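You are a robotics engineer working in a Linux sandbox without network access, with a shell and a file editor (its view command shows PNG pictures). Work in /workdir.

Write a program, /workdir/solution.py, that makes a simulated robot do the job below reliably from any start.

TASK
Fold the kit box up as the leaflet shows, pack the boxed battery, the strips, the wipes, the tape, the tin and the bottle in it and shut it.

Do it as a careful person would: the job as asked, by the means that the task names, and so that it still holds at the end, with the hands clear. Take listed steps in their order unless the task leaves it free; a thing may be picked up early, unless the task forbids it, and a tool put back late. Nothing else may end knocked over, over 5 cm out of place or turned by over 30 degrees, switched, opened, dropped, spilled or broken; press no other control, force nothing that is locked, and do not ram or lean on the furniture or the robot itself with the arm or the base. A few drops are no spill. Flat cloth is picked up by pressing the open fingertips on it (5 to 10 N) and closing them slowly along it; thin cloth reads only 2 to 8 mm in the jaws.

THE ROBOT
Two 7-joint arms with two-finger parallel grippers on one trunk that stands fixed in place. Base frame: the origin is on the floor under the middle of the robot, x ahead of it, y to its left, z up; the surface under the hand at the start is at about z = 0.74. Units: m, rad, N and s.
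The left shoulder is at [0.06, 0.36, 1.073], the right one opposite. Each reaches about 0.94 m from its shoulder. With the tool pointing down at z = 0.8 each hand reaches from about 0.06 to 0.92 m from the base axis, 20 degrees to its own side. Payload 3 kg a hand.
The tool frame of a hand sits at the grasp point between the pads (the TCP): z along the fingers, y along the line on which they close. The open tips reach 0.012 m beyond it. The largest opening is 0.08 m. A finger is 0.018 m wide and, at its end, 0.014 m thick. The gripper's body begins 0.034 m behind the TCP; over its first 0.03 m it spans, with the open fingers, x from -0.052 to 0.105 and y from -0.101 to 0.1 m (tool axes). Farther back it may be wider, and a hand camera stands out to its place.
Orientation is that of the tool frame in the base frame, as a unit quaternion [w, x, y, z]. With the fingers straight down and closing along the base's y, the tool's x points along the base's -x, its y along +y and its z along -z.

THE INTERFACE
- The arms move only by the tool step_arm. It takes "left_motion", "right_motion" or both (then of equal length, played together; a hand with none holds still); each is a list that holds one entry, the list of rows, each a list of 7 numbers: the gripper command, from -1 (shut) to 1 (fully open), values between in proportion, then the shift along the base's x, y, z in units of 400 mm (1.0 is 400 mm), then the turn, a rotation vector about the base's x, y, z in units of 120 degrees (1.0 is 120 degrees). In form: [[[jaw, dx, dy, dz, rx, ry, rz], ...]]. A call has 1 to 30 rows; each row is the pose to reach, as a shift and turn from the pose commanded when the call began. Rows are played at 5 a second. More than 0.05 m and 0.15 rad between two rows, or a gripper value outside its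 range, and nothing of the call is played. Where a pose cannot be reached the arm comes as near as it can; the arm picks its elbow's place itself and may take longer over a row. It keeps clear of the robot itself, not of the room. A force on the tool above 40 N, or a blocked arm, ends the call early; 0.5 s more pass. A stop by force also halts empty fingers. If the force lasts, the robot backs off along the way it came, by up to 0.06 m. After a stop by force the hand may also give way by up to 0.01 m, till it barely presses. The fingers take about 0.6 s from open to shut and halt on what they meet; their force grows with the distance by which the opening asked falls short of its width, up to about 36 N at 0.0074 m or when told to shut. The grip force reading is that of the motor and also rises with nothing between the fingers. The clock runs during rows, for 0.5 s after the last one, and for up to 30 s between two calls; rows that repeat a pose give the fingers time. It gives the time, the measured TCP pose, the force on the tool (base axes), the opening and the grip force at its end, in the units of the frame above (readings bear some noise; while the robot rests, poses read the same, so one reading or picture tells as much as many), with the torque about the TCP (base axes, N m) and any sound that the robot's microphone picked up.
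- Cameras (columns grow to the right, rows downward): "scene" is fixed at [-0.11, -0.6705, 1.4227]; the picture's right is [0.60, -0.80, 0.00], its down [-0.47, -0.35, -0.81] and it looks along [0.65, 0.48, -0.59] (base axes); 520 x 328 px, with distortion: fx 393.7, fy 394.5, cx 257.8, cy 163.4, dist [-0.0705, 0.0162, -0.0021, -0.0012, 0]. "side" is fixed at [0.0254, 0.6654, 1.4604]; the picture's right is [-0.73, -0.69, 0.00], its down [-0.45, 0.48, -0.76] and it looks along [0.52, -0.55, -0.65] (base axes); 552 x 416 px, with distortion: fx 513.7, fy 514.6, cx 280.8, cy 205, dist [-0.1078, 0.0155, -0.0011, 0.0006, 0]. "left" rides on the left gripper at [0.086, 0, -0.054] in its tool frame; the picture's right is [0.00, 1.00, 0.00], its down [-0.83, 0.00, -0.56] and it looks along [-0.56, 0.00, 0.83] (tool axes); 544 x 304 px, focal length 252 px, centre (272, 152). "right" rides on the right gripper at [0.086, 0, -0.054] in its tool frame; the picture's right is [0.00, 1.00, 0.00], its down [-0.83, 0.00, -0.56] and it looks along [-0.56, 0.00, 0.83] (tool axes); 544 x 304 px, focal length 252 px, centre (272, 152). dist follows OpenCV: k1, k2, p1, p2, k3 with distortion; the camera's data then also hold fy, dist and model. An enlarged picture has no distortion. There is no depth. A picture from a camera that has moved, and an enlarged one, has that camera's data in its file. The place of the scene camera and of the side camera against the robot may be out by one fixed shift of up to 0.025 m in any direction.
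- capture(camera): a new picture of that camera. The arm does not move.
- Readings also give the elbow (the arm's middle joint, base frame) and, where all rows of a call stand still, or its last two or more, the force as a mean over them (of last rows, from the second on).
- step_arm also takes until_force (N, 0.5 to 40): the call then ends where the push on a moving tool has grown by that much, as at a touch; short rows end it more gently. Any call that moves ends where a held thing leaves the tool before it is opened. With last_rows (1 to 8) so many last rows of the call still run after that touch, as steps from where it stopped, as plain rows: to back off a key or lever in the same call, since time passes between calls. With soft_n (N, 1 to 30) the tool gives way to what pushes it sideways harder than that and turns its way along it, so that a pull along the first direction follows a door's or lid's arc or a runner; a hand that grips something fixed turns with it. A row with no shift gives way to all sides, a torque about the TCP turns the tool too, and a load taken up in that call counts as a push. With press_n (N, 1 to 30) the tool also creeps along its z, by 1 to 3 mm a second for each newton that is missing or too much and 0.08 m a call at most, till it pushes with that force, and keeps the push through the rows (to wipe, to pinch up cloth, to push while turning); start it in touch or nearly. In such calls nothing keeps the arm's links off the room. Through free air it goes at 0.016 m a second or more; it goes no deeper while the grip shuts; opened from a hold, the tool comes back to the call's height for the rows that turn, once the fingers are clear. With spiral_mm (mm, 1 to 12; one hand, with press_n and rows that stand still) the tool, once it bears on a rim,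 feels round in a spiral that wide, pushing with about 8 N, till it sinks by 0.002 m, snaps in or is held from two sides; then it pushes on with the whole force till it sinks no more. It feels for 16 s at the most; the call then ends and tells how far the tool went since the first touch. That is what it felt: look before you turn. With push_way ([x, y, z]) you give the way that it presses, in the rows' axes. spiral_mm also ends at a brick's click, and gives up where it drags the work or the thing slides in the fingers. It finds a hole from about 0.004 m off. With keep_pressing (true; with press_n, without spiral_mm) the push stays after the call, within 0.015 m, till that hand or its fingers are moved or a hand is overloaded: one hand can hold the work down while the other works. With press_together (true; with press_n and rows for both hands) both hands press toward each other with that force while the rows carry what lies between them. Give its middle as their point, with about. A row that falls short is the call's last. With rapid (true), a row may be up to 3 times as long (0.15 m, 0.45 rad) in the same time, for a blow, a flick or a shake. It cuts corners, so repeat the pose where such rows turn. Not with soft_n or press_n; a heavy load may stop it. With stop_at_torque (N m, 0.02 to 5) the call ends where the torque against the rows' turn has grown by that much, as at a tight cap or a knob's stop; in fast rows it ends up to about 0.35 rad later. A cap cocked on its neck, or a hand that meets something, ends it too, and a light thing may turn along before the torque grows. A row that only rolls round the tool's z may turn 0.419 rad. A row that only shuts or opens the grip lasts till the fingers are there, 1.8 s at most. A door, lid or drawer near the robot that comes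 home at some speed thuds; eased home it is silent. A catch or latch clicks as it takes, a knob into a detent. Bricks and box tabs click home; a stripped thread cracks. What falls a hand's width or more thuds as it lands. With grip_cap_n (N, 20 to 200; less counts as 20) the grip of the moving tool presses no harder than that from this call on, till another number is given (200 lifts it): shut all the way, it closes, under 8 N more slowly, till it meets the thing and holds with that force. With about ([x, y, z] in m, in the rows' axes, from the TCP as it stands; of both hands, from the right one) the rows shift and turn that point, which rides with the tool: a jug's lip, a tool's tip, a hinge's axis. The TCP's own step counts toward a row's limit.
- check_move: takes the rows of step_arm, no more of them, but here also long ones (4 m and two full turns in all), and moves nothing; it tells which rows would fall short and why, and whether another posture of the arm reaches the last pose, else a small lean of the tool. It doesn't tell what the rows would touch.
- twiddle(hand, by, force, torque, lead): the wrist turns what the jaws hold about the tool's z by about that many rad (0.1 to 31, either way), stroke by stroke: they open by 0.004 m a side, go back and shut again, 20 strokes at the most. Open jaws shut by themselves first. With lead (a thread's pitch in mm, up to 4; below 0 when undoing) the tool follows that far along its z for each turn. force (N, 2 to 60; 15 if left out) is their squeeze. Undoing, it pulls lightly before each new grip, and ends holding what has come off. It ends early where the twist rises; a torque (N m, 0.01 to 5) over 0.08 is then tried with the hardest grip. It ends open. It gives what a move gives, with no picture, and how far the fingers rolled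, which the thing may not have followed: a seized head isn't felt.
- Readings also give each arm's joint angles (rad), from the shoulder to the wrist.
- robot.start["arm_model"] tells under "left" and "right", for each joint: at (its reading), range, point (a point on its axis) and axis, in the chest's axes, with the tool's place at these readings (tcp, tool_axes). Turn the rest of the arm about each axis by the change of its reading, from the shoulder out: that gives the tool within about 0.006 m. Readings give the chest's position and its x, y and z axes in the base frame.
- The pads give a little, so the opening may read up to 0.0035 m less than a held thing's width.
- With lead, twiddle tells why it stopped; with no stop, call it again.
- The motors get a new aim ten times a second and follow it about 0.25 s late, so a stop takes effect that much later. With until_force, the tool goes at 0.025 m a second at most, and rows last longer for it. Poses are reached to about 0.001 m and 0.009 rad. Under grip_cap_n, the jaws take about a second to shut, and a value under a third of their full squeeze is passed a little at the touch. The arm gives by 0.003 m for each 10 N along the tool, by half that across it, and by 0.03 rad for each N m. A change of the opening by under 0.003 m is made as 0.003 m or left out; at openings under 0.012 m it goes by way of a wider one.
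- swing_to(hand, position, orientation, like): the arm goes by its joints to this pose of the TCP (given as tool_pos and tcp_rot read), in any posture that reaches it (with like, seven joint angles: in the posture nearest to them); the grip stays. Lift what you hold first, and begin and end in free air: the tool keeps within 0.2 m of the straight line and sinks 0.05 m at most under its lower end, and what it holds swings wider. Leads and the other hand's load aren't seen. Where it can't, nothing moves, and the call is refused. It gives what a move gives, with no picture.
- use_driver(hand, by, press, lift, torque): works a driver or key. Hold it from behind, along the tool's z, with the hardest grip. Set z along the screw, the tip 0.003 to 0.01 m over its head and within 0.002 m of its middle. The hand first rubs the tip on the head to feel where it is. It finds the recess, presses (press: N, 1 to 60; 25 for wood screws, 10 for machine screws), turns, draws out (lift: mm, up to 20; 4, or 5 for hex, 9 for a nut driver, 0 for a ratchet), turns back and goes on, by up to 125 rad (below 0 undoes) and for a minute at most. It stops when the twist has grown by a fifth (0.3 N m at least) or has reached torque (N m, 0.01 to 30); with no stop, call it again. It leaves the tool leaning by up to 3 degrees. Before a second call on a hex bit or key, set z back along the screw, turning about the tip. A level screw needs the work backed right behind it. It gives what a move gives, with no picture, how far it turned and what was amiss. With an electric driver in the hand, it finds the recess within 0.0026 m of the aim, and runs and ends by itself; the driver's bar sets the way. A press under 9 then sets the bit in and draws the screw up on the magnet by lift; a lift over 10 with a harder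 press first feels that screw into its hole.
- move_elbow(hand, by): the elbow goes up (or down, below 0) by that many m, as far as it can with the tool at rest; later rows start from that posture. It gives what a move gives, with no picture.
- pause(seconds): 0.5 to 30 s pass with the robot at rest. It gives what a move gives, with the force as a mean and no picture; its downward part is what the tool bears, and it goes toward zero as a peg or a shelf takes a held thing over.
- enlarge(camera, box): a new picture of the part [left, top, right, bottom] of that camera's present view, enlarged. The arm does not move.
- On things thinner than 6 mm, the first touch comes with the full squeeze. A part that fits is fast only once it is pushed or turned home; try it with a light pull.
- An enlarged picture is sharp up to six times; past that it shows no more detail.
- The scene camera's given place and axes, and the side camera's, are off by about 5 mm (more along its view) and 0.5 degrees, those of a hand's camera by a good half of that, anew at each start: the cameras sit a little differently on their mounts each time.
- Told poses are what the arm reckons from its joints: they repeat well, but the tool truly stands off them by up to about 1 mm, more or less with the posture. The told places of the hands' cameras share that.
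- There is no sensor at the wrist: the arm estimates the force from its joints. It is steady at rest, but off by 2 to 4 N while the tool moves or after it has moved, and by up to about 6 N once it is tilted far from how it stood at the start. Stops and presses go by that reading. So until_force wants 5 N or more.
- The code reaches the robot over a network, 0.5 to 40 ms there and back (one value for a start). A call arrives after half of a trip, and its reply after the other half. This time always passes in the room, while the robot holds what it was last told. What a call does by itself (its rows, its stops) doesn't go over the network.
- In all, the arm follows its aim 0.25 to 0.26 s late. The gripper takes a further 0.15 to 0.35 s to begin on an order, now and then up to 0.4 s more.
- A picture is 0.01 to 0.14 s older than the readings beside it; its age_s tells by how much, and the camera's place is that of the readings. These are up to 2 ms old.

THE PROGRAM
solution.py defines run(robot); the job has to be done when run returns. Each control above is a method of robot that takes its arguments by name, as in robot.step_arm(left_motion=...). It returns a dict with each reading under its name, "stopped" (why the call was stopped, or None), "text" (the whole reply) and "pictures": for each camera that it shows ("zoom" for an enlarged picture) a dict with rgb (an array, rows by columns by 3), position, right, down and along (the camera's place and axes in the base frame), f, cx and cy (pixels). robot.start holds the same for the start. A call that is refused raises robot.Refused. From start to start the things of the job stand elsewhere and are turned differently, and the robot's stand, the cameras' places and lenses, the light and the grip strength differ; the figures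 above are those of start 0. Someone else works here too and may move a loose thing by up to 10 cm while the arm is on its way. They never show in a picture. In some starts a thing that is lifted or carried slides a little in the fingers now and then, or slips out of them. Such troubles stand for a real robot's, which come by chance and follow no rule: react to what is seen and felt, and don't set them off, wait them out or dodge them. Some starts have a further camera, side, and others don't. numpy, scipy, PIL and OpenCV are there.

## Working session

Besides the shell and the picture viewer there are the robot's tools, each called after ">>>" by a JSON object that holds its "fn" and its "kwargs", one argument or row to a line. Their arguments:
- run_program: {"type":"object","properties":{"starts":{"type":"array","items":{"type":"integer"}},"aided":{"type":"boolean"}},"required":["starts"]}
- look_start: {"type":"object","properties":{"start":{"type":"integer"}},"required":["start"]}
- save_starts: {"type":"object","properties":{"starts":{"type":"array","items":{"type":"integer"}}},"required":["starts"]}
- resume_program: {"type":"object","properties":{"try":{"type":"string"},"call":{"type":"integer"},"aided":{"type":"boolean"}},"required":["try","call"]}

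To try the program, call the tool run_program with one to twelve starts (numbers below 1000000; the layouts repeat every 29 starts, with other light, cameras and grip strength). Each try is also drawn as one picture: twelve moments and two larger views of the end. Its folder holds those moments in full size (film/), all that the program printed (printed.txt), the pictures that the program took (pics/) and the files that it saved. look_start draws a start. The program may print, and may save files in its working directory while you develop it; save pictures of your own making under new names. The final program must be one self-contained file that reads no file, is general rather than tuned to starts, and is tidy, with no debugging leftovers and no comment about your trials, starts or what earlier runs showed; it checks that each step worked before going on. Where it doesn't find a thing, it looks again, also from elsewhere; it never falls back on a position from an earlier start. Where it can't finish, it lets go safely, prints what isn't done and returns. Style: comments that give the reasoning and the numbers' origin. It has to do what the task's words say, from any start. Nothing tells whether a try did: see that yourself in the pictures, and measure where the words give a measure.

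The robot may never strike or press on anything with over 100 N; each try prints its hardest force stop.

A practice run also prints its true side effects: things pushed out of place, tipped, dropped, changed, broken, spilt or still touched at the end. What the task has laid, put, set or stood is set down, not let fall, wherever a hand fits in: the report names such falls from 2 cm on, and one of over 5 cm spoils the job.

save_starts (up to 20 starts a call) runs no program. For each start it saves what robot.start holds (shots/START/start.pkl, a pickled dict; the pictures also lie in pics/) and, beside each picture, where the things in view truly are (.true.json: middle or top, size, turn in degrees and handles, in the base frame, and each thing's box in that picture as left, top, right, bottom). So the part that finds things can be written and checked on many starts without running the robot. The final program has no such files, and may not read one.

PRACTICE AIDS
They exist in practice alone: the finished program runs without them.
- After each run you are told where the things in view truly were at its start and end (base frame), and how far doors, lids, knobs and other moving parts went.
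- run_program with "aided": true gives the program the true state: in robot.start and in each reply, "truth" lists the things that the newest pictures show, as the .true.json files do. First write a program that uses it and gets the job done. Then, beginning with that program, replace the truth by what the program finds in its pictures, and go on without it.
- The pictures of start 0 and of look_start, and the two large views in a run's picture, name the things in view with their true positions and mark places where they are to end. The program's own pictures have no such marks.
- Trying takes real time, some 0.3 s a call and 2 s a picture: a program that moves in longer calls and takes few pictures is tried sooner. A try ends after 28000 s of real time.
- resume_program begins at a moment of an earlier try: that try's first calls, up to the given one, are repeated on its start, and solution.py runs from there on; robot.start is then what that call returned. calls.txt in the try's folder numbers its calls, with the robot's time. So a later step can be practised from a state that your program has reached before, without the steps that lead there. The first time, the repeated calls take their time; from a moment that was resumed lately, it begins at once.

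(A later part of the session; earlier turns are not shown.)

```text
truly, at the start (base frame, m): kit box middle [0.485, 0.023, 0.741], turned 159.0 degrees; boxed battery middle [0.574, 0.259, 0.748], turned 175.0 degrees; kit box inside top [0.485, 0.022, 0.743], turned 159.0 degrees; strips middle [0.489, -0.477, 0.748], turned -64.0 degrees; wipes middle [0.554, 0.381, 0.749], turned 107.0 degrees; tape middle [0.358, -0.352, 0.75], turned -18.0 degrees; tin middle [0.339, 0.232, 0.749], turned -165.0 degrees; bottle middle [0.615, -0.427, 0.749], turned 113.0 degrees; kit box left lid wing middle [0.517, -0.232, 0.741], turned to 0.0 degrees (shut 90.0, open 0.0); kit box lid middle [0.405, -0.185, 0.741], turned to 0.0 degrees (shut 90.0, open 0.0); kit box left front ear middle [0.649, 0.083, 0.741], turned to -0.0 degrees (shut 90.0, open 0.0); kit box inner wall middle [0.547, 0.182, 0.741], turned to -0.0 degrees (shut 90.0, open 0.0); kit box wall top middle [0.537, 0.156, 0.741], turned to -0.0 degrees (shut 90.0, open 0.0); box leaflet middle [0.813, 0.04, 0.873], turned -101.0 degrees; kit box front wall middle [0.526, 0.13, 0.741], turned to -0.0 degrees (shut 90.0, open 0.0); kit box left back ear middle [0.567, -0.13, 0.741], turned to 0.0 degrees (shut 90.0, open 0.0)
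truly, at the end (base frame, m): kit box middle [0.47, 0.028, 0.741], turned -173.0 degrees; boxed battery middle [0.504, 0.058, 0.751], turned -174.0 degrees; kit box inside top [0.47, 0.026, 0.743], turned -173.0 degrees; wipes middle [0.419, 0.017, 0.752], turned -173.0 degrees; tape middle [0.412, 0.067, 0.753], turned 63.0 degrees; tin middle [0.423, -0.033, 0.752], turned 112.0 degrees; bottle middle [0.534, -0.002, 0.752], turned -83.0 degrees; kit box wall top middle [0.459, 0.113, 0.792], turned to 90.5 degrees (shut 90.0, open 0.0); kit box right front ear middle [0.382, 0.104, 0.767], turned to 89.6 degrees (shut 90.0, open 0.0); kit box lid flap middle [0.46, 0.105, 0.771], turned to 87.6 degrees (shut 90.0, open 0.0); kit box front wall middle [0.459, 0.117, 0.767], turned to 89.4 degrees (shut 90.0, open 0.0); kit box inner wall middle [0.46, 0.11, 0.767], turned to 88.7 degrees (shut 90.0, open 0.0); kit box right lid wing middle [0.368, 0.012, 0.772], turned to 87.8 degrees (shut 90.0, open 0.0); kit box lid middle [0.47, 0.021, 0.791], turned to 92.1 degrees (shut 90.0, open 0.0); kit box right side middle [0.364, 0.015, 0.767], turned to 89.4 degrees (shut 90.0, open 0.0); kit box right back ear middle [0.402, -0.065, 0.767], turned to 92.8 degrees (shut 90.0, open 0.0)
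truly, parts that move: kit box left lid wing turns from 90 (shut) to 0 (open) degrees: 0 at the start, 0 to 159.9 on the way, 94.1 at the end; kit box lid turns from 90 (shut) to 0 (open) degrees: 0 at the start, -0.2 to 92.1 on the way, 92.1 at the end; kit box left front ear turns from 90 (shut) to 0 (open) degrees: -0 at the start, -20.6 to 150.9 on the way, 89.6 at the end; kit box inner wall turns from 90 (shut) to 0 (open) degrees: -0 at the start, -2.8 to 107.7 on the way, 88.7 at the end; kit box wall top turns from 90 (shut) to 0 (open) degrees: -0 at the start, -0.3 to 97.7 on the way, 90.5 at the end; kit box front wall turns from 90 (shut) to 0 (open) degrees: -0 at the start, -0.8 to 91.2 on the way, 89.4 at the end; kit box left back ear turns from 90 (shut) to 0 (open) degrees: 0 at the start, -7 to 158.3 on the way, 93 at the end; kit box lid flap turns from 90 (shut) to 0 (open) degrees: 0 at the start, 0 to 127.2 on the way, 87.6 at the end

start 314: the program ran to its end; ended at 1026 s after 644 calls; force stops 2, the hardest at 45 N; side effects: none; picture: runs/080_start314/film.png
truly, at the start (base frame, m): kit box middle [0.54, -0.055, 0.741], turned 178.0 degrees; boxed battery middle [0.885, 0.107, 0.748], turned 117.0 degrees; kit box inside top [0.54, -0.057, 0.743], turned 178.0 degrees; strips middle [0.638, -0.566, 0.748], turned -31.0 degrees; wipes middle [0.61, 0.209, 0.749], turned 32.0 degrees; tape middle [0.536, -0.47, 0.75], turned 71.0 degrees; tin middle [0.479, 0.349, 0.749], turned 94.0 degrees; bottle middle [0.418, -0.393, 0.749], turned -64.0 degrees; kit box left front ear middle [0.676, 0.054, 0.741], turned to -0.0 degrees (shut 90.0, open 0.0); kit box inner wall middle [0.547, 0.115, 0.741], turned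 to -0.0 degrees (shut 90.0, open 0.0); kit box wall top middle [0.546, 0.087, 0.741], turned to -0.0 degrees (shut 90.0, open 0.0); kit box front wall middle [0.545, 0.059, 0.741], turned to -0.0 degrees (shut 90.0, open 0.0); kit box lid middle [0.531, -0.278, 0.741], turned to 0.0 degrees (shut 90.0, open 0.0); kit box right lid wing middle [0.409, -0.277, 0.741], turned to 0.0 degrees (shut 90.0, open 0.0); kit box left side middle [0.671, -0.061, 0.741], turned to 0.0 degrees (shut 90.0, open 0.0); kit box lid flap middle [0.526, -0.383, 0.741], turned to 0.0 degrees (shut 90.0, open 0.0)
truly, at the end (base frame, m): kit box middle [0.512, 0.051, 0.741], turned -178.0 degrees; boxed battery middle [0.55, 0.078, 0.751], turned -178.0 degrees; kit box inside top [0.512, 0.049, 0.743], turned -178.0 degrees; strips middle [0.518, 0.01, 0.751], turned 92.0 degrees; wipes middle [0.461, 0.044, 0.752], turned 1.0 degrees; tape middle [0.457, 0.095, 0.753], turned 163.0 degrees; tin middle [0.459, -0.009, 0.752], turned 6.0 degrees; bottle middle [0.574, 0.014, 0.752], turned -87.0 degrees; kit box wall top middle [0.509, 0.137, 0.792], turned to 87.9 degrees (shut 90.0, open 0.0); kit box right front ear middle [0.432, 0.134, 0.767], turned to 89.6 degrees (shut 90.0, open 0.0); kit box lid flap middle [0.509, 0.129, 0.772], turned to 87.7 degrees (shut 90.0, open 0.0); kit box front wall middle [0.509, 0.14, 0.767], turned to 89.4 degrees (shut 90.0, open 0.0); kit box inner wall middle [0.509, 0.133, 0.767], turned to 91.3 degrees (shut 90.0, open 0.0); kit box right lid wing middle [0.41, 0.044, 0.773], turned to 88.9 degrees (shut 90.0, open 0.0); kit box lid middle [0.512, 0.044, 0.792], turned to 91.9 degrees (shut 90.0, open 0.0); kit box right side middle [0.405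, 0.047, 0.767], turned to 89.2 degrees (shut 90.0, open 0.0)
truly, parts that move: kit box left front ear turns from 90 (shut) to 0 (open) degrees: -0 at the start, -23.8 to 151.2 on the way, 89.6 at the end; kit box inner wall turns from 90 (shut) to 0 (open) degrees: -0 at the start, -2.9 to 109 on the way, 91.3 at the end; kit box wall top turns from 90 (shut) to 0 (open) degrees: -0 at the start, -0.3 to 97 on the way, 87.9 at the end; kit box front wall turns from 90 (shut) to 0 (open) degrees: -0 at the start, -0.1 to 90.6 on the way, 89.4 at the end; kit box lid turns from 90 (shut) to 0 (open) degrees: 0 at the start, -0.1 to 91.9 on the way, 91.9 at the end; kit box right lid wing turns from 90 (shut) to 0 (open) degrees: 0 at the start, -0.1 to 163.5 on the way, 88.9 at the end; kit box left side turns from 90 (shut) to 0 (open) degrees: 0 at the start, 0 to 144.8 on the way, 89.1 at the end; kit box lid flap turns from 90 (shut) to 0 (open) degrees: 0 at the start, 0 to 126.6 on the way, 87.7 at the end

start 315: the program ran to its end; ended at 887 s after 557 calls; force stops 0; side effects: none; picture: runs/080_start315/film.png
truly, at the start (base frame, m): kit box middle [0.512, 0.007, 0.741], turned -175.0 degrees; boxed battery middle [0.358, 0.357, 0.748], turned -61.0 degrees; kit box inside top [0.512, 0.005, 0.743], turned -175.0 degrees; strips middle [0.551, -0.423, 0.748], turned 120.0 degrees; wipes middle [0.648, 0.294, 0.749], turned 49.0 degrees; tape middle [0.397, -0.51, 0.75], turned -51.0 degrees; tin middle [0.496, 0.251, 0.749], turned 1.0 degrees; bottle middle [0.361, -0.371, 0.749], turned 123.0 degrees; kit box inner wall middle [0.497, 0.177, 0.741], turned to -0.0 degrees (shut 90.0, open 0.0); kit box left front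 ear middle [0.633, 0.132, 0.741], turned to -0.0 degrees (shut 90.0, open 0.0); kit box wall top middle [0.5, 0.149, 0.741], turned to -0.0 degrees (shut 90.0, open 0.0); kit box front wall middle [0.502, 0.121, 0.741], turned to -0.0 degrees (shut 90.0, open 0.0); kit box lid flap middle [0.54, -0.32, 0.741], turned to 0.0 degrees (shut 90.0, open 0.0); kit box right lid wing middle [0.41, -0.229, 0.741], turned to 0.0 degrees (shut 90.0, open 0.0); kit box lid middle [0.531, -0.216, 0.741], turned to 0.0 degrees (shut 90.0, open 0.0); kit box left side middle [0.643, 0.018, 0.741], turned to 0.0 degrees (shut 90.0, open 0.0)
truly, at the end (base frame, m): kit box middle [0.479, 0.001, 0.741], turned -170.0 degrees; boxed battery middle [0.516, 0.034, 0.751], turned 10.0 degrees; kit box inside top [0.479, -0.001, 0.743], turned -170.0 degrees; strips middle [0.491, -0.039, 0.751], turned -80.0 degrees; wipes middle [0.428, -0.013, 0.752], turned 10.0 degrees; tape middle [0.419, 0.037, 0.753], turned 49.0 degrees; tin middle [0.435, -0.063, 0.752], turned -79.0 degrees; bottle middle [0.544, -0.025, 0.752], turned -81.0 degrees; kit box wall top middle [0.465, 0.086, 0.791], turned to 90.7 degrees (shut 90.0, open 0.0); kit box right front ear middle [0.388, 0.073, 0.767], turned to 89.6 degrees (shut 90.0, open 0.0); kit box lid flap middle [0.466, 0.078, 0.773], turned to 88.1 degrees (shut 90.0, open 0.0); kit box right lid wing middle [0.379, -0.019, 0.773], turned to 88.6 degrees (shut 90.0, open 0.0); kit box front wall middle [0.464, 0.089, 0.767], turned to 89.4 degrees (shut 90.0, open 0.0); kit box inner wall middle [0.466, 0.082, 0.767], turned to 88.5 degrees (shut 90.0, open 0.0); kit box lid middle [0.48, -0.006, 0.793], turned to 91.5 degrees (shut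 90.0, open 0.0); kit box right side middle [0.374, -0.017, 0.767], turned to 89.4 degrees (shut 90.0, open 0.0)
truly, parts that move: kit box inner wall turns from 90 (shut) to 0 (open) degrees: -0 at the start, -1.3 to 108.9 on the way, 88.5 at the end; kit box left front ear turns from 90 (shut) to 0 (open) degrees: -0 at the start, -24.2 to 149.4 on the way, 89.6 at the end; kit box wall top turns from 90 (shut) to 0 (open) degrees: -0 at the start, -0 to 97.9 on the way, 90.7 at the end; kit box front wall turns from 90 (shut) to 0 (open) degrees: -0 at the start, -1.5 to 91.2 on the way, 89.4 at the end; kit box lid flap turns from 90 (shut) to 0 (open) degrees: 0 at the start, 0 to 127.9 on the way, 88.1 at the end; kit box right lid wing turns from 90 (shut) to 0 (open) degrees: 0 at the start, -0.1 to 162.5 on the way, 88.6 at the end; kit box lid turns from 90 (shut) to 0 (open) degrees: 0 at the start, -0.2 to 91.5 on the way, 91.5 at the end; kit box left side turns from 90 (shut) to 0 (open) degrees: 0 at the start, 0 to 144.9 on the way, 89.5 at the end

start 316: the program ran to its end; ended at 967 s after 610 calls; force stops 0; side effects: none; picture: runs/080_start316/film.png
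truly, at the start (base frame, m): kit box middle [0.502, -0.076, 0.741], turned -176.0 degrees; boxed battery middle [0.571, 0.306, 0.748], turned 74.0 degrees; kit box inside top [0.502, -0.078, 0.743], turned -176.0 degrees; strips middle [0.83, -0.331, 0.748], turned 58.0 degrees; wipes middle [0.688, 0.237, 0.749], turned 156.0 degrees; tape middle [0.623, -0.463, 0.75], turned 175.0 degrees; tin middle [0.68, 0.347, 0.749], turned 101.0 degrees; bottle middle [0.502, -0.599, 0.749], turned -96.0 degrees; kit box lid middle [0.519, -0.299, 0.741], turned to 0.0 degrees (shut 90.0, open 0.0); kit box left front ear middle [0.624, 0.049, 0.741], turned to -0.0 degrees (shut 90.0, open 0.0); kit box back wall middle [0.511, -0.19, 0.741], turned to -0.0 degrees (shut 90.0, open 0.0); kit box right lid wing middle [0.399, -0.311, 0.741], turned to 0.0 degrees (shut 90.0, open 0.0); kit box lid flap middle [0.528, -0.403, 0.741], turned to 0.0 degrees (shut 90.0, open 0.0); kit box left lid wing middle [0.641, -0.292, 0.741], turned to 0.0 degrees (shut 90.0, open 0.0); kit box right back ear middle [0.38, -0.2, 0.741], turned to 0.0 degrees (shut 90.0, open 0.0); kit box inner wall middle [0.489, 0.094, 0.741], turned to -0.0 degrees (shut 90.0, open 0.0)
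truly, at the end (base frame, m): kit box middle [0.495, 0.036, 0.741], turned -175.0 degrees; boxed battery middle [0.533, 0.065, 0.751], turned 5.0 degrees; kit box inside top [0.496, 0.034, 0.743], turned -175.0 degrees; strips middle [0.504, -0.004, 0.751], turned 95.0 degrees; wipes middle [0.443, 0.027, 0.752], turned -176.0 degrees; tape middle [0.44, 0.076, 0.753], turned -91.0 degrees; tin middle [0.446, -0.026, 0.752], turned 15.0 degrees; kit box wall top middle [0.489, 0.121, 0.792], turned to 90.1 degrees (shut 90.0, open 0.0); kit box right front ear middle [0.411, 0.115, 0.767], turned to 89.6 degrees (shut 90.0, open 0.0); kit box lid flap middle [0.489, 0.113, 0.773], turned to 88.1 degrees (shut 90.0, open 0.0); kit box right lid wing middle [0.394, 0.024, 0.773], turned to 88.7 degrees (shut 90.0, open 0.0); kit box front wall middle [0.488, 0.125, 0.767], turned to 89.4 degrees (shut 90.0, open 0.0); kit box inner wall middle [0.489, 0.117, 0.767], turned to 89.1 degrees (shut 90.0, open 0.0); kit box lid middle [0.496, 0.029, 0.793], turned to 91.5 degrees (shut 90.0, open 0.0); kit box right side middle [0.389, 0.027, 0.767], turned to 89.2 degrees (shut 90.0, open 0.0); kit box right back ear middle [0.424, -0.055, 0.767], turned to 91.8 degrees (shut 90.0, open 0.0)
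truly, parts that move: kit box lid turns from 90 (shut) to 0 (open) degrees: 0 at the start, -0.9 to 91.5 on the way, 91.5 at the end; kit box left front ear turns from 90 (shut) to 0 (open) degrees: -0 at the start, -22.1 to 150.7 on the way, 89.6 at the end; kit box back wall turns from 90 (shut) to 0 (open) degrees: -0 at the start, -0.6 to 90.6 on the way, 87.7 at the end; kit box right lid wing turns from 90 (shut) to 0 (open) degrees: 0 at the start, -0.1 to 163.8 on the way, 88.7 at the end; kit box lid flap turns from 90 (shut) to 0 (open) degrees: 0 at the start, 0 to 128.2 on the way, 88.1 at the end; kit box left lid wing turns from 90 (shut) to 0 (open) degrees: 0 at the start, 0 to 159.9 on the way, 94 at the end; kit box right back ear turns from 90 (shut) to 0 (open) degrees: 0 at the start, -42.4 to 157.4 on the way, 91.8 at the end; kit box inner wall turns from 90 (shut) to 0 (open) degrees: -0 at the start, -2.7 to 106.5 on the way, 89.1 at the end

start 317: the program ran to its end; ended at 1012 s after 638 calls; force stops 0; side effects: none; picture: runs/080_start317/film.png
truly, at the start (base frame, m): kit box middle [0.453, 0.014, 0.741], turned -156.0 degrees; boxed battery middle [0.441, 0.456, 0.748], turned -179.0 degrees; kit box inside top [0.454, 0.013, 0.743], turned -156.0 degrees; strips middle [0.43, -0.436, 0.748], turned -132.0 degrees; wipes middle [0.563, 0.256, 0.749], turned 59.0 degrees; tape middle [0.343, -0.311, 0.75], turned 47.0 degrees; tin middle [0.389, 0.267, 0.749], turned -154.0 degrees; bottle middle [0.653, -0.38, 0.749], turned 144.0 degrees; kit box right lid wing middle [0.432, -0.242, 0.741], turned to 0.0 degrees (shut 90.0, open 0.0); kit box lid middle [0.542, -0.191, 0.741], turned to 0.0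 degrees (shut 90.0, open 0.0); kit box lid flap middle [0.584, -0.286, 0.741], turned to 0.0 degrees (shut 90.0, open 0.0); box leaflet middle [0.779, 0.14, 0.873], turned -89.0 degrees; kit box right back ear middle [0.378, -0.143, 0.741], turned to 0.0 degrees (shut 90.0, open 0.0); kit box back wall middle [0.499, -0.091, 0.741], turned to -0.0 degrees (shut 90.0, open 0.0); kit box left front ear middle [0.527, 0.172, 0.741], turned to -0.0 degrees (shut 90.0, open 0.0); kit box left lid wing middle [0.655, -0.145, 0.741], turned to 0.0 degrees (shut 90.0, open 0.0)
truly, at the end (base frame, m): kit box middle [0.458, 0.022, 0.741], turned -172.0 degrees; boxed battery middle [0.495, 0.052, 0.751], turned -173.0 degrees; kit box inside top [0.458, 0.02, 0.743], turned -172.0 degrees; strips middle [0.468, -0.017, 0.751], turned -82.0 degrees; wipes middle [0.408, 0.009, 0.752], turned 8.0 degrees; tin middle [0.413, -0.041, 0.752], turned 169.0 degrees; kit box wall top middle [0.446, 0.107, 0.792], turned to 90.4 degrees (shut 90.0, open 0.0); kit box right front ear middle [0.369, 0.096, 0.767], turned to 89.6 degrees (shut 90.0, open 0.0); kit box lid flap middle [0.447, 0.099, 0.771], turned to 87.7 degrees (shut 90.0, open 0.0); kit box front wall middle [0.446, 0.11, 0.767], turned to 89.4 degrees (shut 90.0, open 0.0); kit box inner wall middle [0.447, 0.103, 0.767], turned to 88.7 degrees (shut 90.0, open 0.0); kit box right lid wing middle [0.357, 0.004, 0.772], turned to 88.8 degrees (shut 90.0, open 0.0); kit box lid middle [0.459, 0.015, 0.792], turned to 92.0 degrees (shut 90.0, open 0.0); kit box right side middle [0.352, 0.007, 0.767], turned to 89.4 degrees (shut 90.0, open 0.0); kit box right back ear middle [0.392, -0.073, 0.767], turned to 92.3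 degrees (shut 90.0, open 0.0); kit box back wall middle [0.471, -0.067, 0.767], turned to 87.8 degrees (shut 90.0, open 0.0)
truly, parts that move: kit box right lid wing turns from 90 (shut) to 0 (open) degrees: 0 at the start, 0 to 163.8 on the way, 88.8 at the end; kit box lid turns from 90 (shut) to 0 (open) degrees: 0 at the start, -0.7 to 92 on the way, 92 at the end; kit box lid flap turns from 90 (shut) to 0 (open) degrees: 0 at the start, 0 to 128.1 on the way, 87.7 at the end; kit box right back ear turns from 90 (shut) to 0 (open) degrees: 0 at the start, -37 to 158.6 on the way, 92.3 at the end; kit box back wall turns from 90 (shut) to 0 (open) degrees: -0 at the start, -0.3 to 90.6 on the way, 87.8 at the end; kit box left front ear turns from 90 (shut) to 0 (open) degrees: -0 at the start, -25 to 150.4 on the way, 89.6 at the end; kit box left lid wing turns from 90 (shut) to 0 (open) degrees: 0 at the start, 0 to 160 on the way, 94.2 at the end; kit box inner wall turns from 90 (shut) to 0 (open) degrees: -0 at the start, -2.9 to 107 on the way, 88.7 at the end

start 318: the program ran to its end; ended at 968 s after 610 calls; force stops 0; side effects: none; picture: runs/080_start318/film.png
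truly, at the start (base frame, m): kit box middle [0.551, -0.063, 0.741], turned 169.0 degrees; boxed battery middle [0.583, 0.243, 0.748], turned -140.0 degrees; kit box inside top [0.551, -0.065, 0.743], turned 169.0 degrees; strips middle [0.613, -0.581, 0.748], turned 38.0 degrees; wipes middle [0.726, 0.186, 0.749], turned 84.0 degrees; tape middle [0.68, -0.477, 0.75], turned -35.0 degrees; tin middle [0.483, 0.334, 0.749], turned -157.0 degrees; bottle middle [0.491, -0.485, 0.749], turned 175.0 degrees; kit box inner wall middle [0.585, 0.104, 0.741], turned to -0.0 degrees (shut 90.0, open 0.0); kit box wall top middle [0.58, 0.077, 0.741], turned to -0.0 degrees (shut 90.0, open 0.0); kit box lid middle [0.507, -0.282, 0.741], turned to 0.0 degrees (shut 90.0, open 0.0); kit box left lid wing middle [0.626, -0.309, 0.741], turned to 0.0 degrees (shut 90.0, open 0.0); kit box front wall middle [0.574, 0.049, 0.741], turned to -0.0 degrees (shut 90.0, open 0.0); kit box right front ear middle [0.445, 0.076, 0.741], turned to -0.0 degrees (shut 90.0, open 0.0); kit box lid flap middle [0.486, -0.384, 0.741], turned to 0.0 degrees (shut 90.0, open 0.0); kit box back wall middle [0.529, -0.175, 0.741], turned to -0.0 degrees (shut 90.0, open 0.0)
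truly, at the end (base frame, m): kit box middle [0.521, 0.064, 0.741], turned -179.0 degrees; boxed battery middle [0.56, 0.091, 0.751], turned -180.0 degrees; kit box inside top [0.521, 0.063, 0.743], turned -179.0 degrees; strips middle [0.526, 0.025, 0.751], turned 91.0 degrees; wipes middle [0.471, 0.059, 0.752], turned 1.0 degrees; tape middle [0.468, 0.11, 0.753], turned 55.0 degrees; bottle middle [0.582, 0.028, 0.752], turned -90.0 degrees; kit box wall top middle [0.52, 0.15, 0.791], turned to 91.1 degrees (shut 90.0, open 0.0); kit box right front ear middle [0.443, 0.149, 0.767], turned to 89.6 degrees (shut 90.0, open 0.0); kit box lid flap middle [0.52, 0.142, 0.77], turned to 87.1 degrees (shut 90.0, open 0.0); kit box front wall middle [0.52, 0.154, 0.767], turned to 89.4 degrees (shut 90.0, open 0.0); kit box inner wall middle [0.52, 0.147, 0.767], turned to 88.1 degrees (shut 90.0, open 0.0); kit box right lid wing middle [0.419, 0.059, 0.772], turned to 88.1 degrees (shut 90.0, open 0.0); kit box lid middle [0.521, 0.057, 0.791], turned to 92.6 degrees (shut 90.0, open 0.0); kit box right side middle [0.415, 0.063, 0.767], turned to 89.5 degrees (shut 90.0, open 0.0); kit box right back ear middle [0.444, -0.022, 0.767], turned to 91.0 degrees (shut 90.0, open 0.0)
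truly, parts that move: kit box inner wall turns from 90 (shut) to 0 (open) degrees: -0 at the start, -3.2 to 109 on the way, 88.1 at the end; kit box wall top turns from 90 (shut) to 0 (open) degrees: -0 at the start, -0.1 to 97.8 on the way, 91.1 at the end; kit box lid turns from 90 (shut) to 0 (open) degrees: 0 at the start, -0.7 to 92.6 on the way, 92.6 at the end; kit box left lid wing turns from 90 (shut) to 0 (open) degrees: 0 at the start, 0 to 160 on the way, 94.1 at the end; kit box front wall turns from 90 (shut) to 0 (open) degrees: -0 at the start, -3.3 to 91.5 on the way, 89.4 at the end; kit box right front ear turns from 90 (shut) to 0 (open) degrees: -0 at the start, -48.6 to 148.2 on the way, 89.6 at the end; kit box lid flap turns from 90 (shut) to 0 (open) degrees: 0 at the start, 0 to 126.6 on the way, 87.1 at the end; kit box back wall turns from 90 (shut) to 0 (open) degrees: -0 at the start, -0.3 to 90.6 on the way, 87.7 at the end

start 354: the program ran to its end; ended at 1011 s after 641 calls; force stops 0; side effects: none; picture: runs/080_start354/film.png
truly, at the start (base frame, m): kit box middle [0.384, 0.058, 0.741], turned -173.0 degrees; boxed battery middle [0.395, 0.381, 0.748], turned 59.0 degrees; kit box inside top [0.385, 0.056, 0.743], turned -173.0 degrees; strips middle [0.531, -0.32, 0.748], turned -177.0 degrees; wipes middle [0.555, 0.391, 0.749], turned -144.0 degrees; tape middle [0.284, -0.386, 0.75], turned -44.0 degrees; tin middle [0.615, 0.3, 0.749], turned -176.0 degrees; bottle middle [0.575, -0.405, 0.749], turned -44.0 degrees; kit box left front ear middle [0.502, 0.187, 0.741], turned to -0.0 degrees (shut 90.0, open 0.0); kit box left side middle [0.515, 0.073, 0.741], turned to 0.0 degrees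 (shut 90.0, open 0.0); box leaflet middle [0.721, -0.103, 0.873], turned -97.0 degrees; kit box front wall middle [0.371, 0.172, 0.741], turned to -0.0 degrees (shut 90.0, open 0.0); kit box wall top middle [0.368, 0.2, 0.741], turned to -0.0 degrees (shut 90.0, open 0.0); kit box inner wall middle [0.365, 0.227, 0.741], turned to -0.0 degrees (shut 90.0, open 0.0); kit box left lid wing middle [0.531, -0.153, 0.741], turned to 0.0 degrees (shut 90.0, open 0.0); kit box left back ear middle [0.528, -0.04, 0.741], turned to 0.0 degrees (shut 90.0, open 0.0)
truly, at the end (base frame, m): kit box middle [0.429, 0.12, 0.741], turned 175.0 degrees; boxed battery middle [0.471, 0.142, 0.751], turned -4.0 degrees; kit box inside top [0.428, 0.118, 0.743], turned 175.0 degrees; strips middle [0.43, 0.079, 0.751], turned -95.0 degrees; wipes middle [0.377, 0.119, 0.752], turned 175.0 degrees; tape middle [0.38, 0.172, 0.753], turned 40.0 degrees; tin middle [0.37, 0.069, 0.752], turned 90.0 degrees; bottle middle [0.485, 0.078, 0.752], turned 86.0 degrees; kit box wall top middle [0.436, 0.205, 0.791], turned to 90.6 degrees (shut 90.0, open 0.0); kit box right front ear middle [0.359, 0.212, 0.767], turned to 89.6 degrees (shut 90.0, open 0.0); kit box lid flap middle [0.435, 0.197, 0.77], turned to 87.3 degrees (shut 90.0, open 0.0); kit box front wall middle [0.436, 0.209, 0.767], turned to 89.4 degrees (shut 90.0, open 0.0); kit box inner wall middle [0.436, 0.202, 0.767], turned to 88.6 degrees (shut 90.0, open 0.0); kit box right lid wing middle [0.326, 0.125, 0.772], turned to 88.4 degrees (shut 90.0, open 0.0); kit box lid middle [0.428, 0.113, 0.791], turned to 92.4 degrees (shut 90.0, open 0.0); kit box right side middle [0.322, 0.129, 0.767], turned to 89.4 degrees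 (shut 90.0, open 0.0)
truly, parts that move: kit box left front ear turns from 90 (shut) to 0 (open) degrees: -0 at the start, -25.8 to 150 on the way, 89.6 at the end; kit box left side turns from 90 (shut) to 0 (open) degrees: 0 at the start, 0 to 145.5 on the way, 89.5 at the end; kit box front wall turns from 90 (shut) to 0 (open) degrees: -0 at the start, -0.2 to 90.7 on the way, 89.4 at the end; kit box wall top turns from 90 (shut) to 0 (open) degrees: -0 at the start, -0.3 to 98 on the way, 90.6 at the end; kit box inner wall turns from 90 (shut) to 0 (open) degrees: -0 at the start, -2.9 to 108.7 on the way, 88.6 at the end; kit box left lid wing turns from 90 (shut) to 0 (open) degrees: 0 at the start, 0 to 159.9 on the way, 94.2 at the end; kit box left back ear turns from 90 (shut) to 0 (open) degrees: 0 at the start, -10.2 to 156.8 on the way, 91.7 at the end; kit box lid flap turns from 90 (shut) to 0 (open) degrees: 0 at the start, 0 to 126.1 on the way, 87.3 at the end

start 356: the program ran to its end; ended at 886 s after 557 calls; force stops 2, the hardest at 40 N; side effects: none; picture: runs/080_start356/film.png
truly, at the start (base frame, m): kit box middle [0.549, 0.063, 0.741], turned 160.0 degrees; boxed battery middle [0.433, 0.406, 0.748], turned -141.0 degrees; kit box inside top [0.548, 0.061, 0.743], turned 160.0 degrees; strips middle [0.693, -0.464, 0.748], turned 87.0 degrees; wipes middle [0.812, 0.311, 0.749], turned -90.0 degrees; tape middle [0.525, -0.369, 0.75], turned 156.0 degrees; tin middle [0.378, 0.248, 0.749], turned -166.0 degrees; bottle middle [0.757, -0.341, 0.749], turned 87.0 degrees; kit box inner wall middle [0.607, 0.223, 0.741], turned to -0.0 degrees (shut 90.0, open 0.0); kit box wall top middle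 [0.597, 0.197, 0.741], turned to -0.0 degrees (shut 90.0, open 0.0); kit box front wall middle [0.588, 0.17, 0.741], turned to -0.0 degrees (shut 90.0, open 0.0); kit box right front ear middle [0.464, 0.216, 0.741], turned to -0.0 degrees (shut 90.0, open 0.0); kit box left lid wing middle [0.585, -0.192, 0.741], turned to 0.0 degrees (shut 90.0, open 0.0); kit box left front ear middle [0.712, 0.125, 0.741], turned to -0.0 degrees (shut 90.0, open 0.0); kit box right side middle [0.425, 0.108, 0.741], turned to 0.0 degrees (shut 90.0, open 0.0); kit box lid flap middle [0.436, -0.245, 0.741], turned to 0.0 degrees (shut 90.0, open 0.0)
truly, at the end (base frame, m): kit box middle [0.507, 0.039, 0.741], turned -179.0 degrees; boxed battery middle [0.547, 0.065, 0.751], turned 180.0 degrees; kit box inside top [0.507, 0.037, 0.743], turned -179.0 degrees; strips middle [0.512, -0.002, 0.751], turned 91.0 degrees; wipes middle [0.455, 0.033, 0.752], turned 1.0 degrees; tape middle [0.453, 0.084, 0.753], turned -114.0 degrees; tin middle [0.452, -0.016, 0.752], turned 105.0 degrees; bottle middle [0.567, -0.002, 0.752], turned 90.0 degrees; kit box wall top middle [0.505, 0.125, 0.792], turned to 89.7 degrees (shut 90.0, open 0.0); kit box right front ear middle [0.428, 0.124, 0.767], turned to 89.6 degrees (shut 90.0, open 0.0); kit box lid flap middle [0.505, 0.117, 0.773], turned to 87.9 degrees (shut 90.0, open 0.0); kit box right lid wing middle [0.404, 0.034, 0.773], turned to 89.0 degrees (shut 90.0, open 0.0); kit box front wall middle [0.505, 0.129, 0.767], turned to 89.4 degrees (shut 90.0, open 0.0); kit box inner wall middle [0.505, 0.121, 0.767], turned to 89.4 degrees (shut 90.0, open 0.0); kit box lid middle [0.507, 0.032, 0.793], turned to 91.7 degrees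 (shut 90.0, open 0.0); kit box right side middle [0.4, 0.038, 0.767], turned to 89.2 degrees (shut 90.0, open 0.0)
truly, parts that move: kit box inner wall turns from 90 (shut) to 0 (open) degrees: -0 at the start, -1.4 to 101.9 on the way, 89.4 at the end; kit box wall top turns from 90 (shut) to 0 (open) degrees: -0 at the start, -0.3 to 97.8 on the way, 89.7 at the end; kit box front wall turns from 90 (shut) to 0 (open) degrees: -0 at the start, -0.7 to 91.3 on the way, 89.4 at the end; kit box right front ear turns from 90 (shut) to 0 (open) degrees: -0 at the start, -40.3 to 151.7 on the way, 89.6 at the end; kit box left lid wing turns from 90 (shut) to 0 (open) degrees: 0 at the start, 0 to 160.2 on the way, 94.2 at the end; kit box left front ear turns from 90 (shut) to 0 (open) degrees: -0 at the start, -21.7 to 150.6 on the way, 89.6 at the end; kit box right side turns from 90 (shut) to 0 (open) degrees: 0 at the start, 0 to 149.7 on the way, 89.2 at the end; kit box lid flap turns from 90 (shut) to 0 (open) degrees: 0 at the start, 0 to 128.3 on the way, 87.9 at the end

start 364: the program ran to its end; ended at 918 s after 585 calls; force stops 0; side effects: none; picture: runs/080_start364/film.png
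truly, at the start (base frame, m): kit box middle [0.593, 0.012, 0.741], turned 180.0 degrees; boxed battery middle [0.48, 0.324, 0.748], turned 20.0 degrees; kit box inside top [0.593, 0.011, 0.743], turned 180.0 degrees; strips middle [0.586, -0.398, 0.748], turned 163.0 degrees; wipes middle [0.604, 0.345, 0.749], turned -67.0 degrees; tape middle [0.477, -0.376, 0.75], turned -120.0 degrees; tin middle [0.77, 0.323, 0.749], turned 167.0 degrees; bottle middle [0.746, -0.332, 0.749], turned 89.0 degrees; kit box inner wall middle [0.594, 0.183, 0.741], turned to -0.0 degrees (shut 90.0, open 0.0); kit box wall top middle [0.594, 0.155, 0.741], turned to -0.0 degrees (shut 90.0, open 0.0); kit box front wall middle [0.594, 0.127, 0.741], turned to -0.0 degrees (shut 90.0, open 0.0); kit box lid middle [0.592, -0.211, 0.741], turned to 0.0 degrees (shut 90.0, open 0.0); kit box left front ear middle [0.725, 0.127, 0.741], turned to -0.0 degrees (shut 90.0, open 0.0); kit box lid flap middle [0.591, -0.315, 0.741], turned to 0.0 degrees (shut 90.0, open 0.0); kit box left lid wing middle [0.713, -0.215, 0.741], turned to 0.0 degrees (shut 90.0, open 0.0); kit box right front ear middle [0.462, 0.128, 0.741], turned to -0.0 degrees (shut 90.0, open 0.0)
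truly, at the end (base frame, m): kit box middle [0.518, 0.061, 0.741], turned -179.0 degrees; boxed battery middle [0.557, 0.088, 0.751], turned 1.0 degrees; kit box inside top [0.518, 0.059, 0.743], turned -179.0 degrees; strips middle [0.525, 0.019, 0.751], turned -89.0 degrees; wipes middle [0.467, 0.056, 0.752], turned 1.0 degrees; tape middle [0.464, 0.107, 0.753], turned -28.0 degrees; tin middle [0.465, 0.002, 0.752], turned 78.0 degrees; bottle middle [0.579, 0.023, 0.752], turned 92.0 degrees; kit box wall top middle [0.516, 0.147, 0.791], turned to 91.8 degrees (shut 90.0, open 0.0); kit box right front ear middle [0.439, 0.145, 0.767], turned to 89.6 degrees (shut 90.0, open 0.0); kit box lid flap middle [0.516, 0.138, 0.77], turned to 87.2 degrees (shut 90.0, open 0.0); kit box front wall middle [0.516, 0.15, 0.767], turned to 89.4 degrees (shut 90.0, open 0.0); kit box inner wall middle [0.516, 0.143, 0.767], turned to 87.4 degrees (shut 90.0, open 0.0); kit box right lid wing middle [0.416, 0.054, 0.771], turned to 89.4 degrees (shut 90.0, open 0.0); kit box right side middle [0.412, 0.058, 0.767], turned to 89.5 degrees (shut 90.0, open 0.0); kit box lid middle [0.519, 0.054, 0.791], turned to 92.6 degrees (shut 90.0, open 0.0)
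truly, parts that move: kit box inner wall turns from 90 (shut) to 0 (open) degrees: -0 at the start, -3.3 to 105.4 on the way, 87.4 at the end; kit box wall top turns from 90 (shut) to 0 (open) degrees: -0 at the start, -0.3 to 98 on the way, 91.8 at the end; kit box front wall turns from 90 (shut) to 0 (open) degrees: -0 at the start, -0.6 to 91.2 on the way, 89.4 at the end; kit box lid turns from 90 (shut) to 0 (open) degrees: 0 at the start, -0.7 to 92.6 on the way, 92.6 at the end; kit box left front ear turns from 90 (shut) to 0 (open) degrees: -0 at the start, -22.6 to 151 on the way, 89.6 at the end; kit box lid flap turns from 90 (shut) to 0 (open) degrees: 0 at the start, 0 to 127.9 on the way, 87.2 at the end; kit box left lid wing turns from 90 (shut) to 0 (open) degrees: 0 at the start, 0 to 160 on the way, 94.1 at the end; kit box right front ear turns from 90 (shut) to 0 (open) degrees: -0 at the start, -41.4 to 151 on the way, 89.6 at the end
```

```bash
cd /workdir; for s in 310 311 312 313 314 315 316 317 318 354 356 364; do echo "--- $s"; grep -h 'UPSET\|STOP\|lid slope\|out of reach\|MARGIN\|thud\|pressed:\|probe' runs/080_start$s/log.txt | cut -c1-200; cat runs/080_start$s/printed.txt; done
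```

```text
--- 310
   #87 STOP stopped in row 3 (left hand): the force on the tool passed its limit at 40 N (the readings are from after the stop); the commanded pose is now the measured one
   #89 STOP stopped in row 1 (left hand): the force on the tool passed its limit at 40 N (the readings are from after the stop); the commanded pose is now the measured one
   #205 STOP stopped in row 26 (right hand): the force on the tool passed its limit at 40 N (the readings are from after the stop); the commanded pose is now the measured on
!!!! UPSET Upset('stopped in row 26 (right hand): the force on the tool passed its limit at 40 N (the readings are from a ['fold_front', 'raise_front', 'move', 'play']
   #266 STOP stopped in row 29 (left hand): the held thing left the tool; the commanded pose is now the measured one
#580 pressed: t=913 l(0.1,-58.6,56.9) F(-1,0,1) op0.0 r(8.2,106.8,38.8) F(-1,-1,-1) op0.0 off(-2,-0,0d,tilt0) flap=90 lid=90
lid slope 180.5 0.97
--- 311
#572 pressed: t=916 l(0.4,-58.6,56.9) F(-0,-3,4) op0.0 r(8.6,107.0,39.2) F(-3,0,2) op0.0 off(-2,-0,1d,tilt0) flap=90 lid=90
lid slope 179.5 0.98
--- 312
   #110 STOP stopped in row 4 (left hand): the force on the tool passed its limit at 40 N (the readings are from after the stop); the commanded pose is now the measured one
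#616 pressed: t=962 l(0.4,-58.5,56.6) F(1,1,2) op0.0 r(9.1,106.1,39.3) F(0,0,1) op0.0 off(-3,-2,1d,tilt0) flap=90 lid=90
lid slope 180.0 0.98
--- 313
#569 pressed: t=896 l(0.5,-58.6,57.4) F(1,-1,2) op0.0 r(8.7,106.8,39.5) F(0,1,2) op0.0 off(-1,-1,1d,tilt0) flap=90 lid=90
lid slope 179.5 0.92
--- 314
   #300 STOP stopped in row 29 (left hand): the held thing left the tool; the commanded pose is now the measured one
   #309 STOP stopped in row 9 (left hand): the force on the tool passed its limit at 40 N (the readings are from after the stop); the commanded pose is now the measured one
   #310 STOP stopped in row 3 (left hand): the force on the tool passed its limit at 45 N (the readings are from after the stop); the commanded pose is now the measured one
#629 pressed: t=993 l(0.4,-58.7,57.5) F(-0,-0,-1) op0.0 r(9.0,106.7,39.0) F(-1,1,-0) op0.0 off(-1,-1,1d,tilt0) flap=89 lid=91
lid slope 179.5 0.97
--- 315
#544 pressed: t=863 l(-0.4,-58.1,57.4) F(1,-0,-0) op0.0 r(8.5,106.6,39.2) F(1,-1,0) op0.0 off(-3,-0,1d,tilt0) flap=90 lid=90
lid slope 179.5 0.96
--- 316
   #264 STOP stopped in row 29 (left hand): the held thing left the tool; the commanded pose is now the measured one
!!!! UPSET Upset('the bottle is not between the fingers') ['pack', 'pick']
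#596 pressed: t=938 l(-0.2,-58.6,57.0) F(3,0,1) op0.0 r(9.5,106.8,39.3) F(1,1,1) op0.0 off(-3,-1,1d,tilt0) flap=89 lid=91
lid slope 179.0 0.98
--- 317
#624 pressed: t=982 l(-1.2,-57.6,57.6) F(-2,1,1) op0.0 r(9.3,106.5,39.5) F(-1,1,0) op0.0 off(-4,-1,2d,tilt0) flap=90 lid=90
lid slope 180.0 0.98
--- 318
#596 pressed: t=940 l(0.6,-58.6,57.3) F(1,-2,1) op0.0 r(8.8,106.5,38.8) F(-1,-0,0) op0.0 off(-2,-1,2d,tilt0) flap=88 lid=92
lid slope 180.0 0.93
--- 354
#304 down 3.4: t=464 r(0.3,361.4,0.8) F(-0,-0,1) op0.0  MARGIN v<18
#309 preload: t=469 r(0.4,357.5,1.3) F(-2,23,4) op0.0 l(-1.0,194.6,6.3) F(0,-5,26) op0.0  MARGIN v<12
#311 lifted: t=475 r(0.5,350.6,24.3) F(-0,20,8) op0.0 flap=33 MARGIN v<3
#315 58: t=482 r(-0.3,339.7,28.6) F(-2,5,0) op0.0 flap=57 MARGIN v<6
   #317 STOP stopped in row 2 (left hand): the arm was blocked (hand on something outside); the commanded pose is now the measured one
!!!! UPSET Upset('stopped in row 2 (left hand): the arm was blocked (hand on something outside); the commanded pose is no ['fold_flap', 'fold_panel', 'move', 'play']
#338 58: t=514 r(-0.1,337.1,22.9) F(-2,5,2) op0.0 flap=63 MARGIN v<15
#340 folded: t=517 r(0.3,301.0,26.2) F(-1,3,2) op0.0 flap=126 MARGIN v<6
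!!!! UPSET Upset('the bottle is not in its place') ['pack']
#628 pressed: t=986 l(0.1,-58.7,57.0) F(-1,0,1) op0.0 r(8.8,107.2,39.6) F(-0,1,1) op0.0 off(-3,-1,1d,tilt0) flap=89 lid=91
lid slope 179.5 0.96
--- 356
   #202 STOP stopped in row 28 (right hand): the force on the tool passed its limit at 40 N (the readings are from after the stop); the commanded pose is now the measured on
!!!! UPSET Upset('stopped in row 28 (right hand): the force on the tool passed its limit at 40 N (the readings are from a ['fold_front', 'raise_front', 'move', 'play']
   #234 STOP stopped in row 29 (left hand): the held thing left the tool; the commanded pose is now the measured one
   #239 STOP stopped in row 3 (left hand): the force on the tool passed its limit at 40 N (the readings are from after the stop); the commanded pose is now the measured one
#543 pressed: t=858 l(0.3,-58.2,57.1) F(1,1,3) op0.0 r(8.4,107.4,39.4) F(1,1,0) op0.0 off(-2,0,1d,tilt0) flap=89 lid=91
lid slope 179.0 0.97
--- 364
#571 pressed: t=890 l(0.8,-58.2,56.5) F(-1,-0,-1) op0.0 r(8.7,106.8,39.3) F(-1,1,-1) op0.0 off(-3,-0,0d,tilt0) flap=90 lid=90
lid slope 180.5 0.97
```

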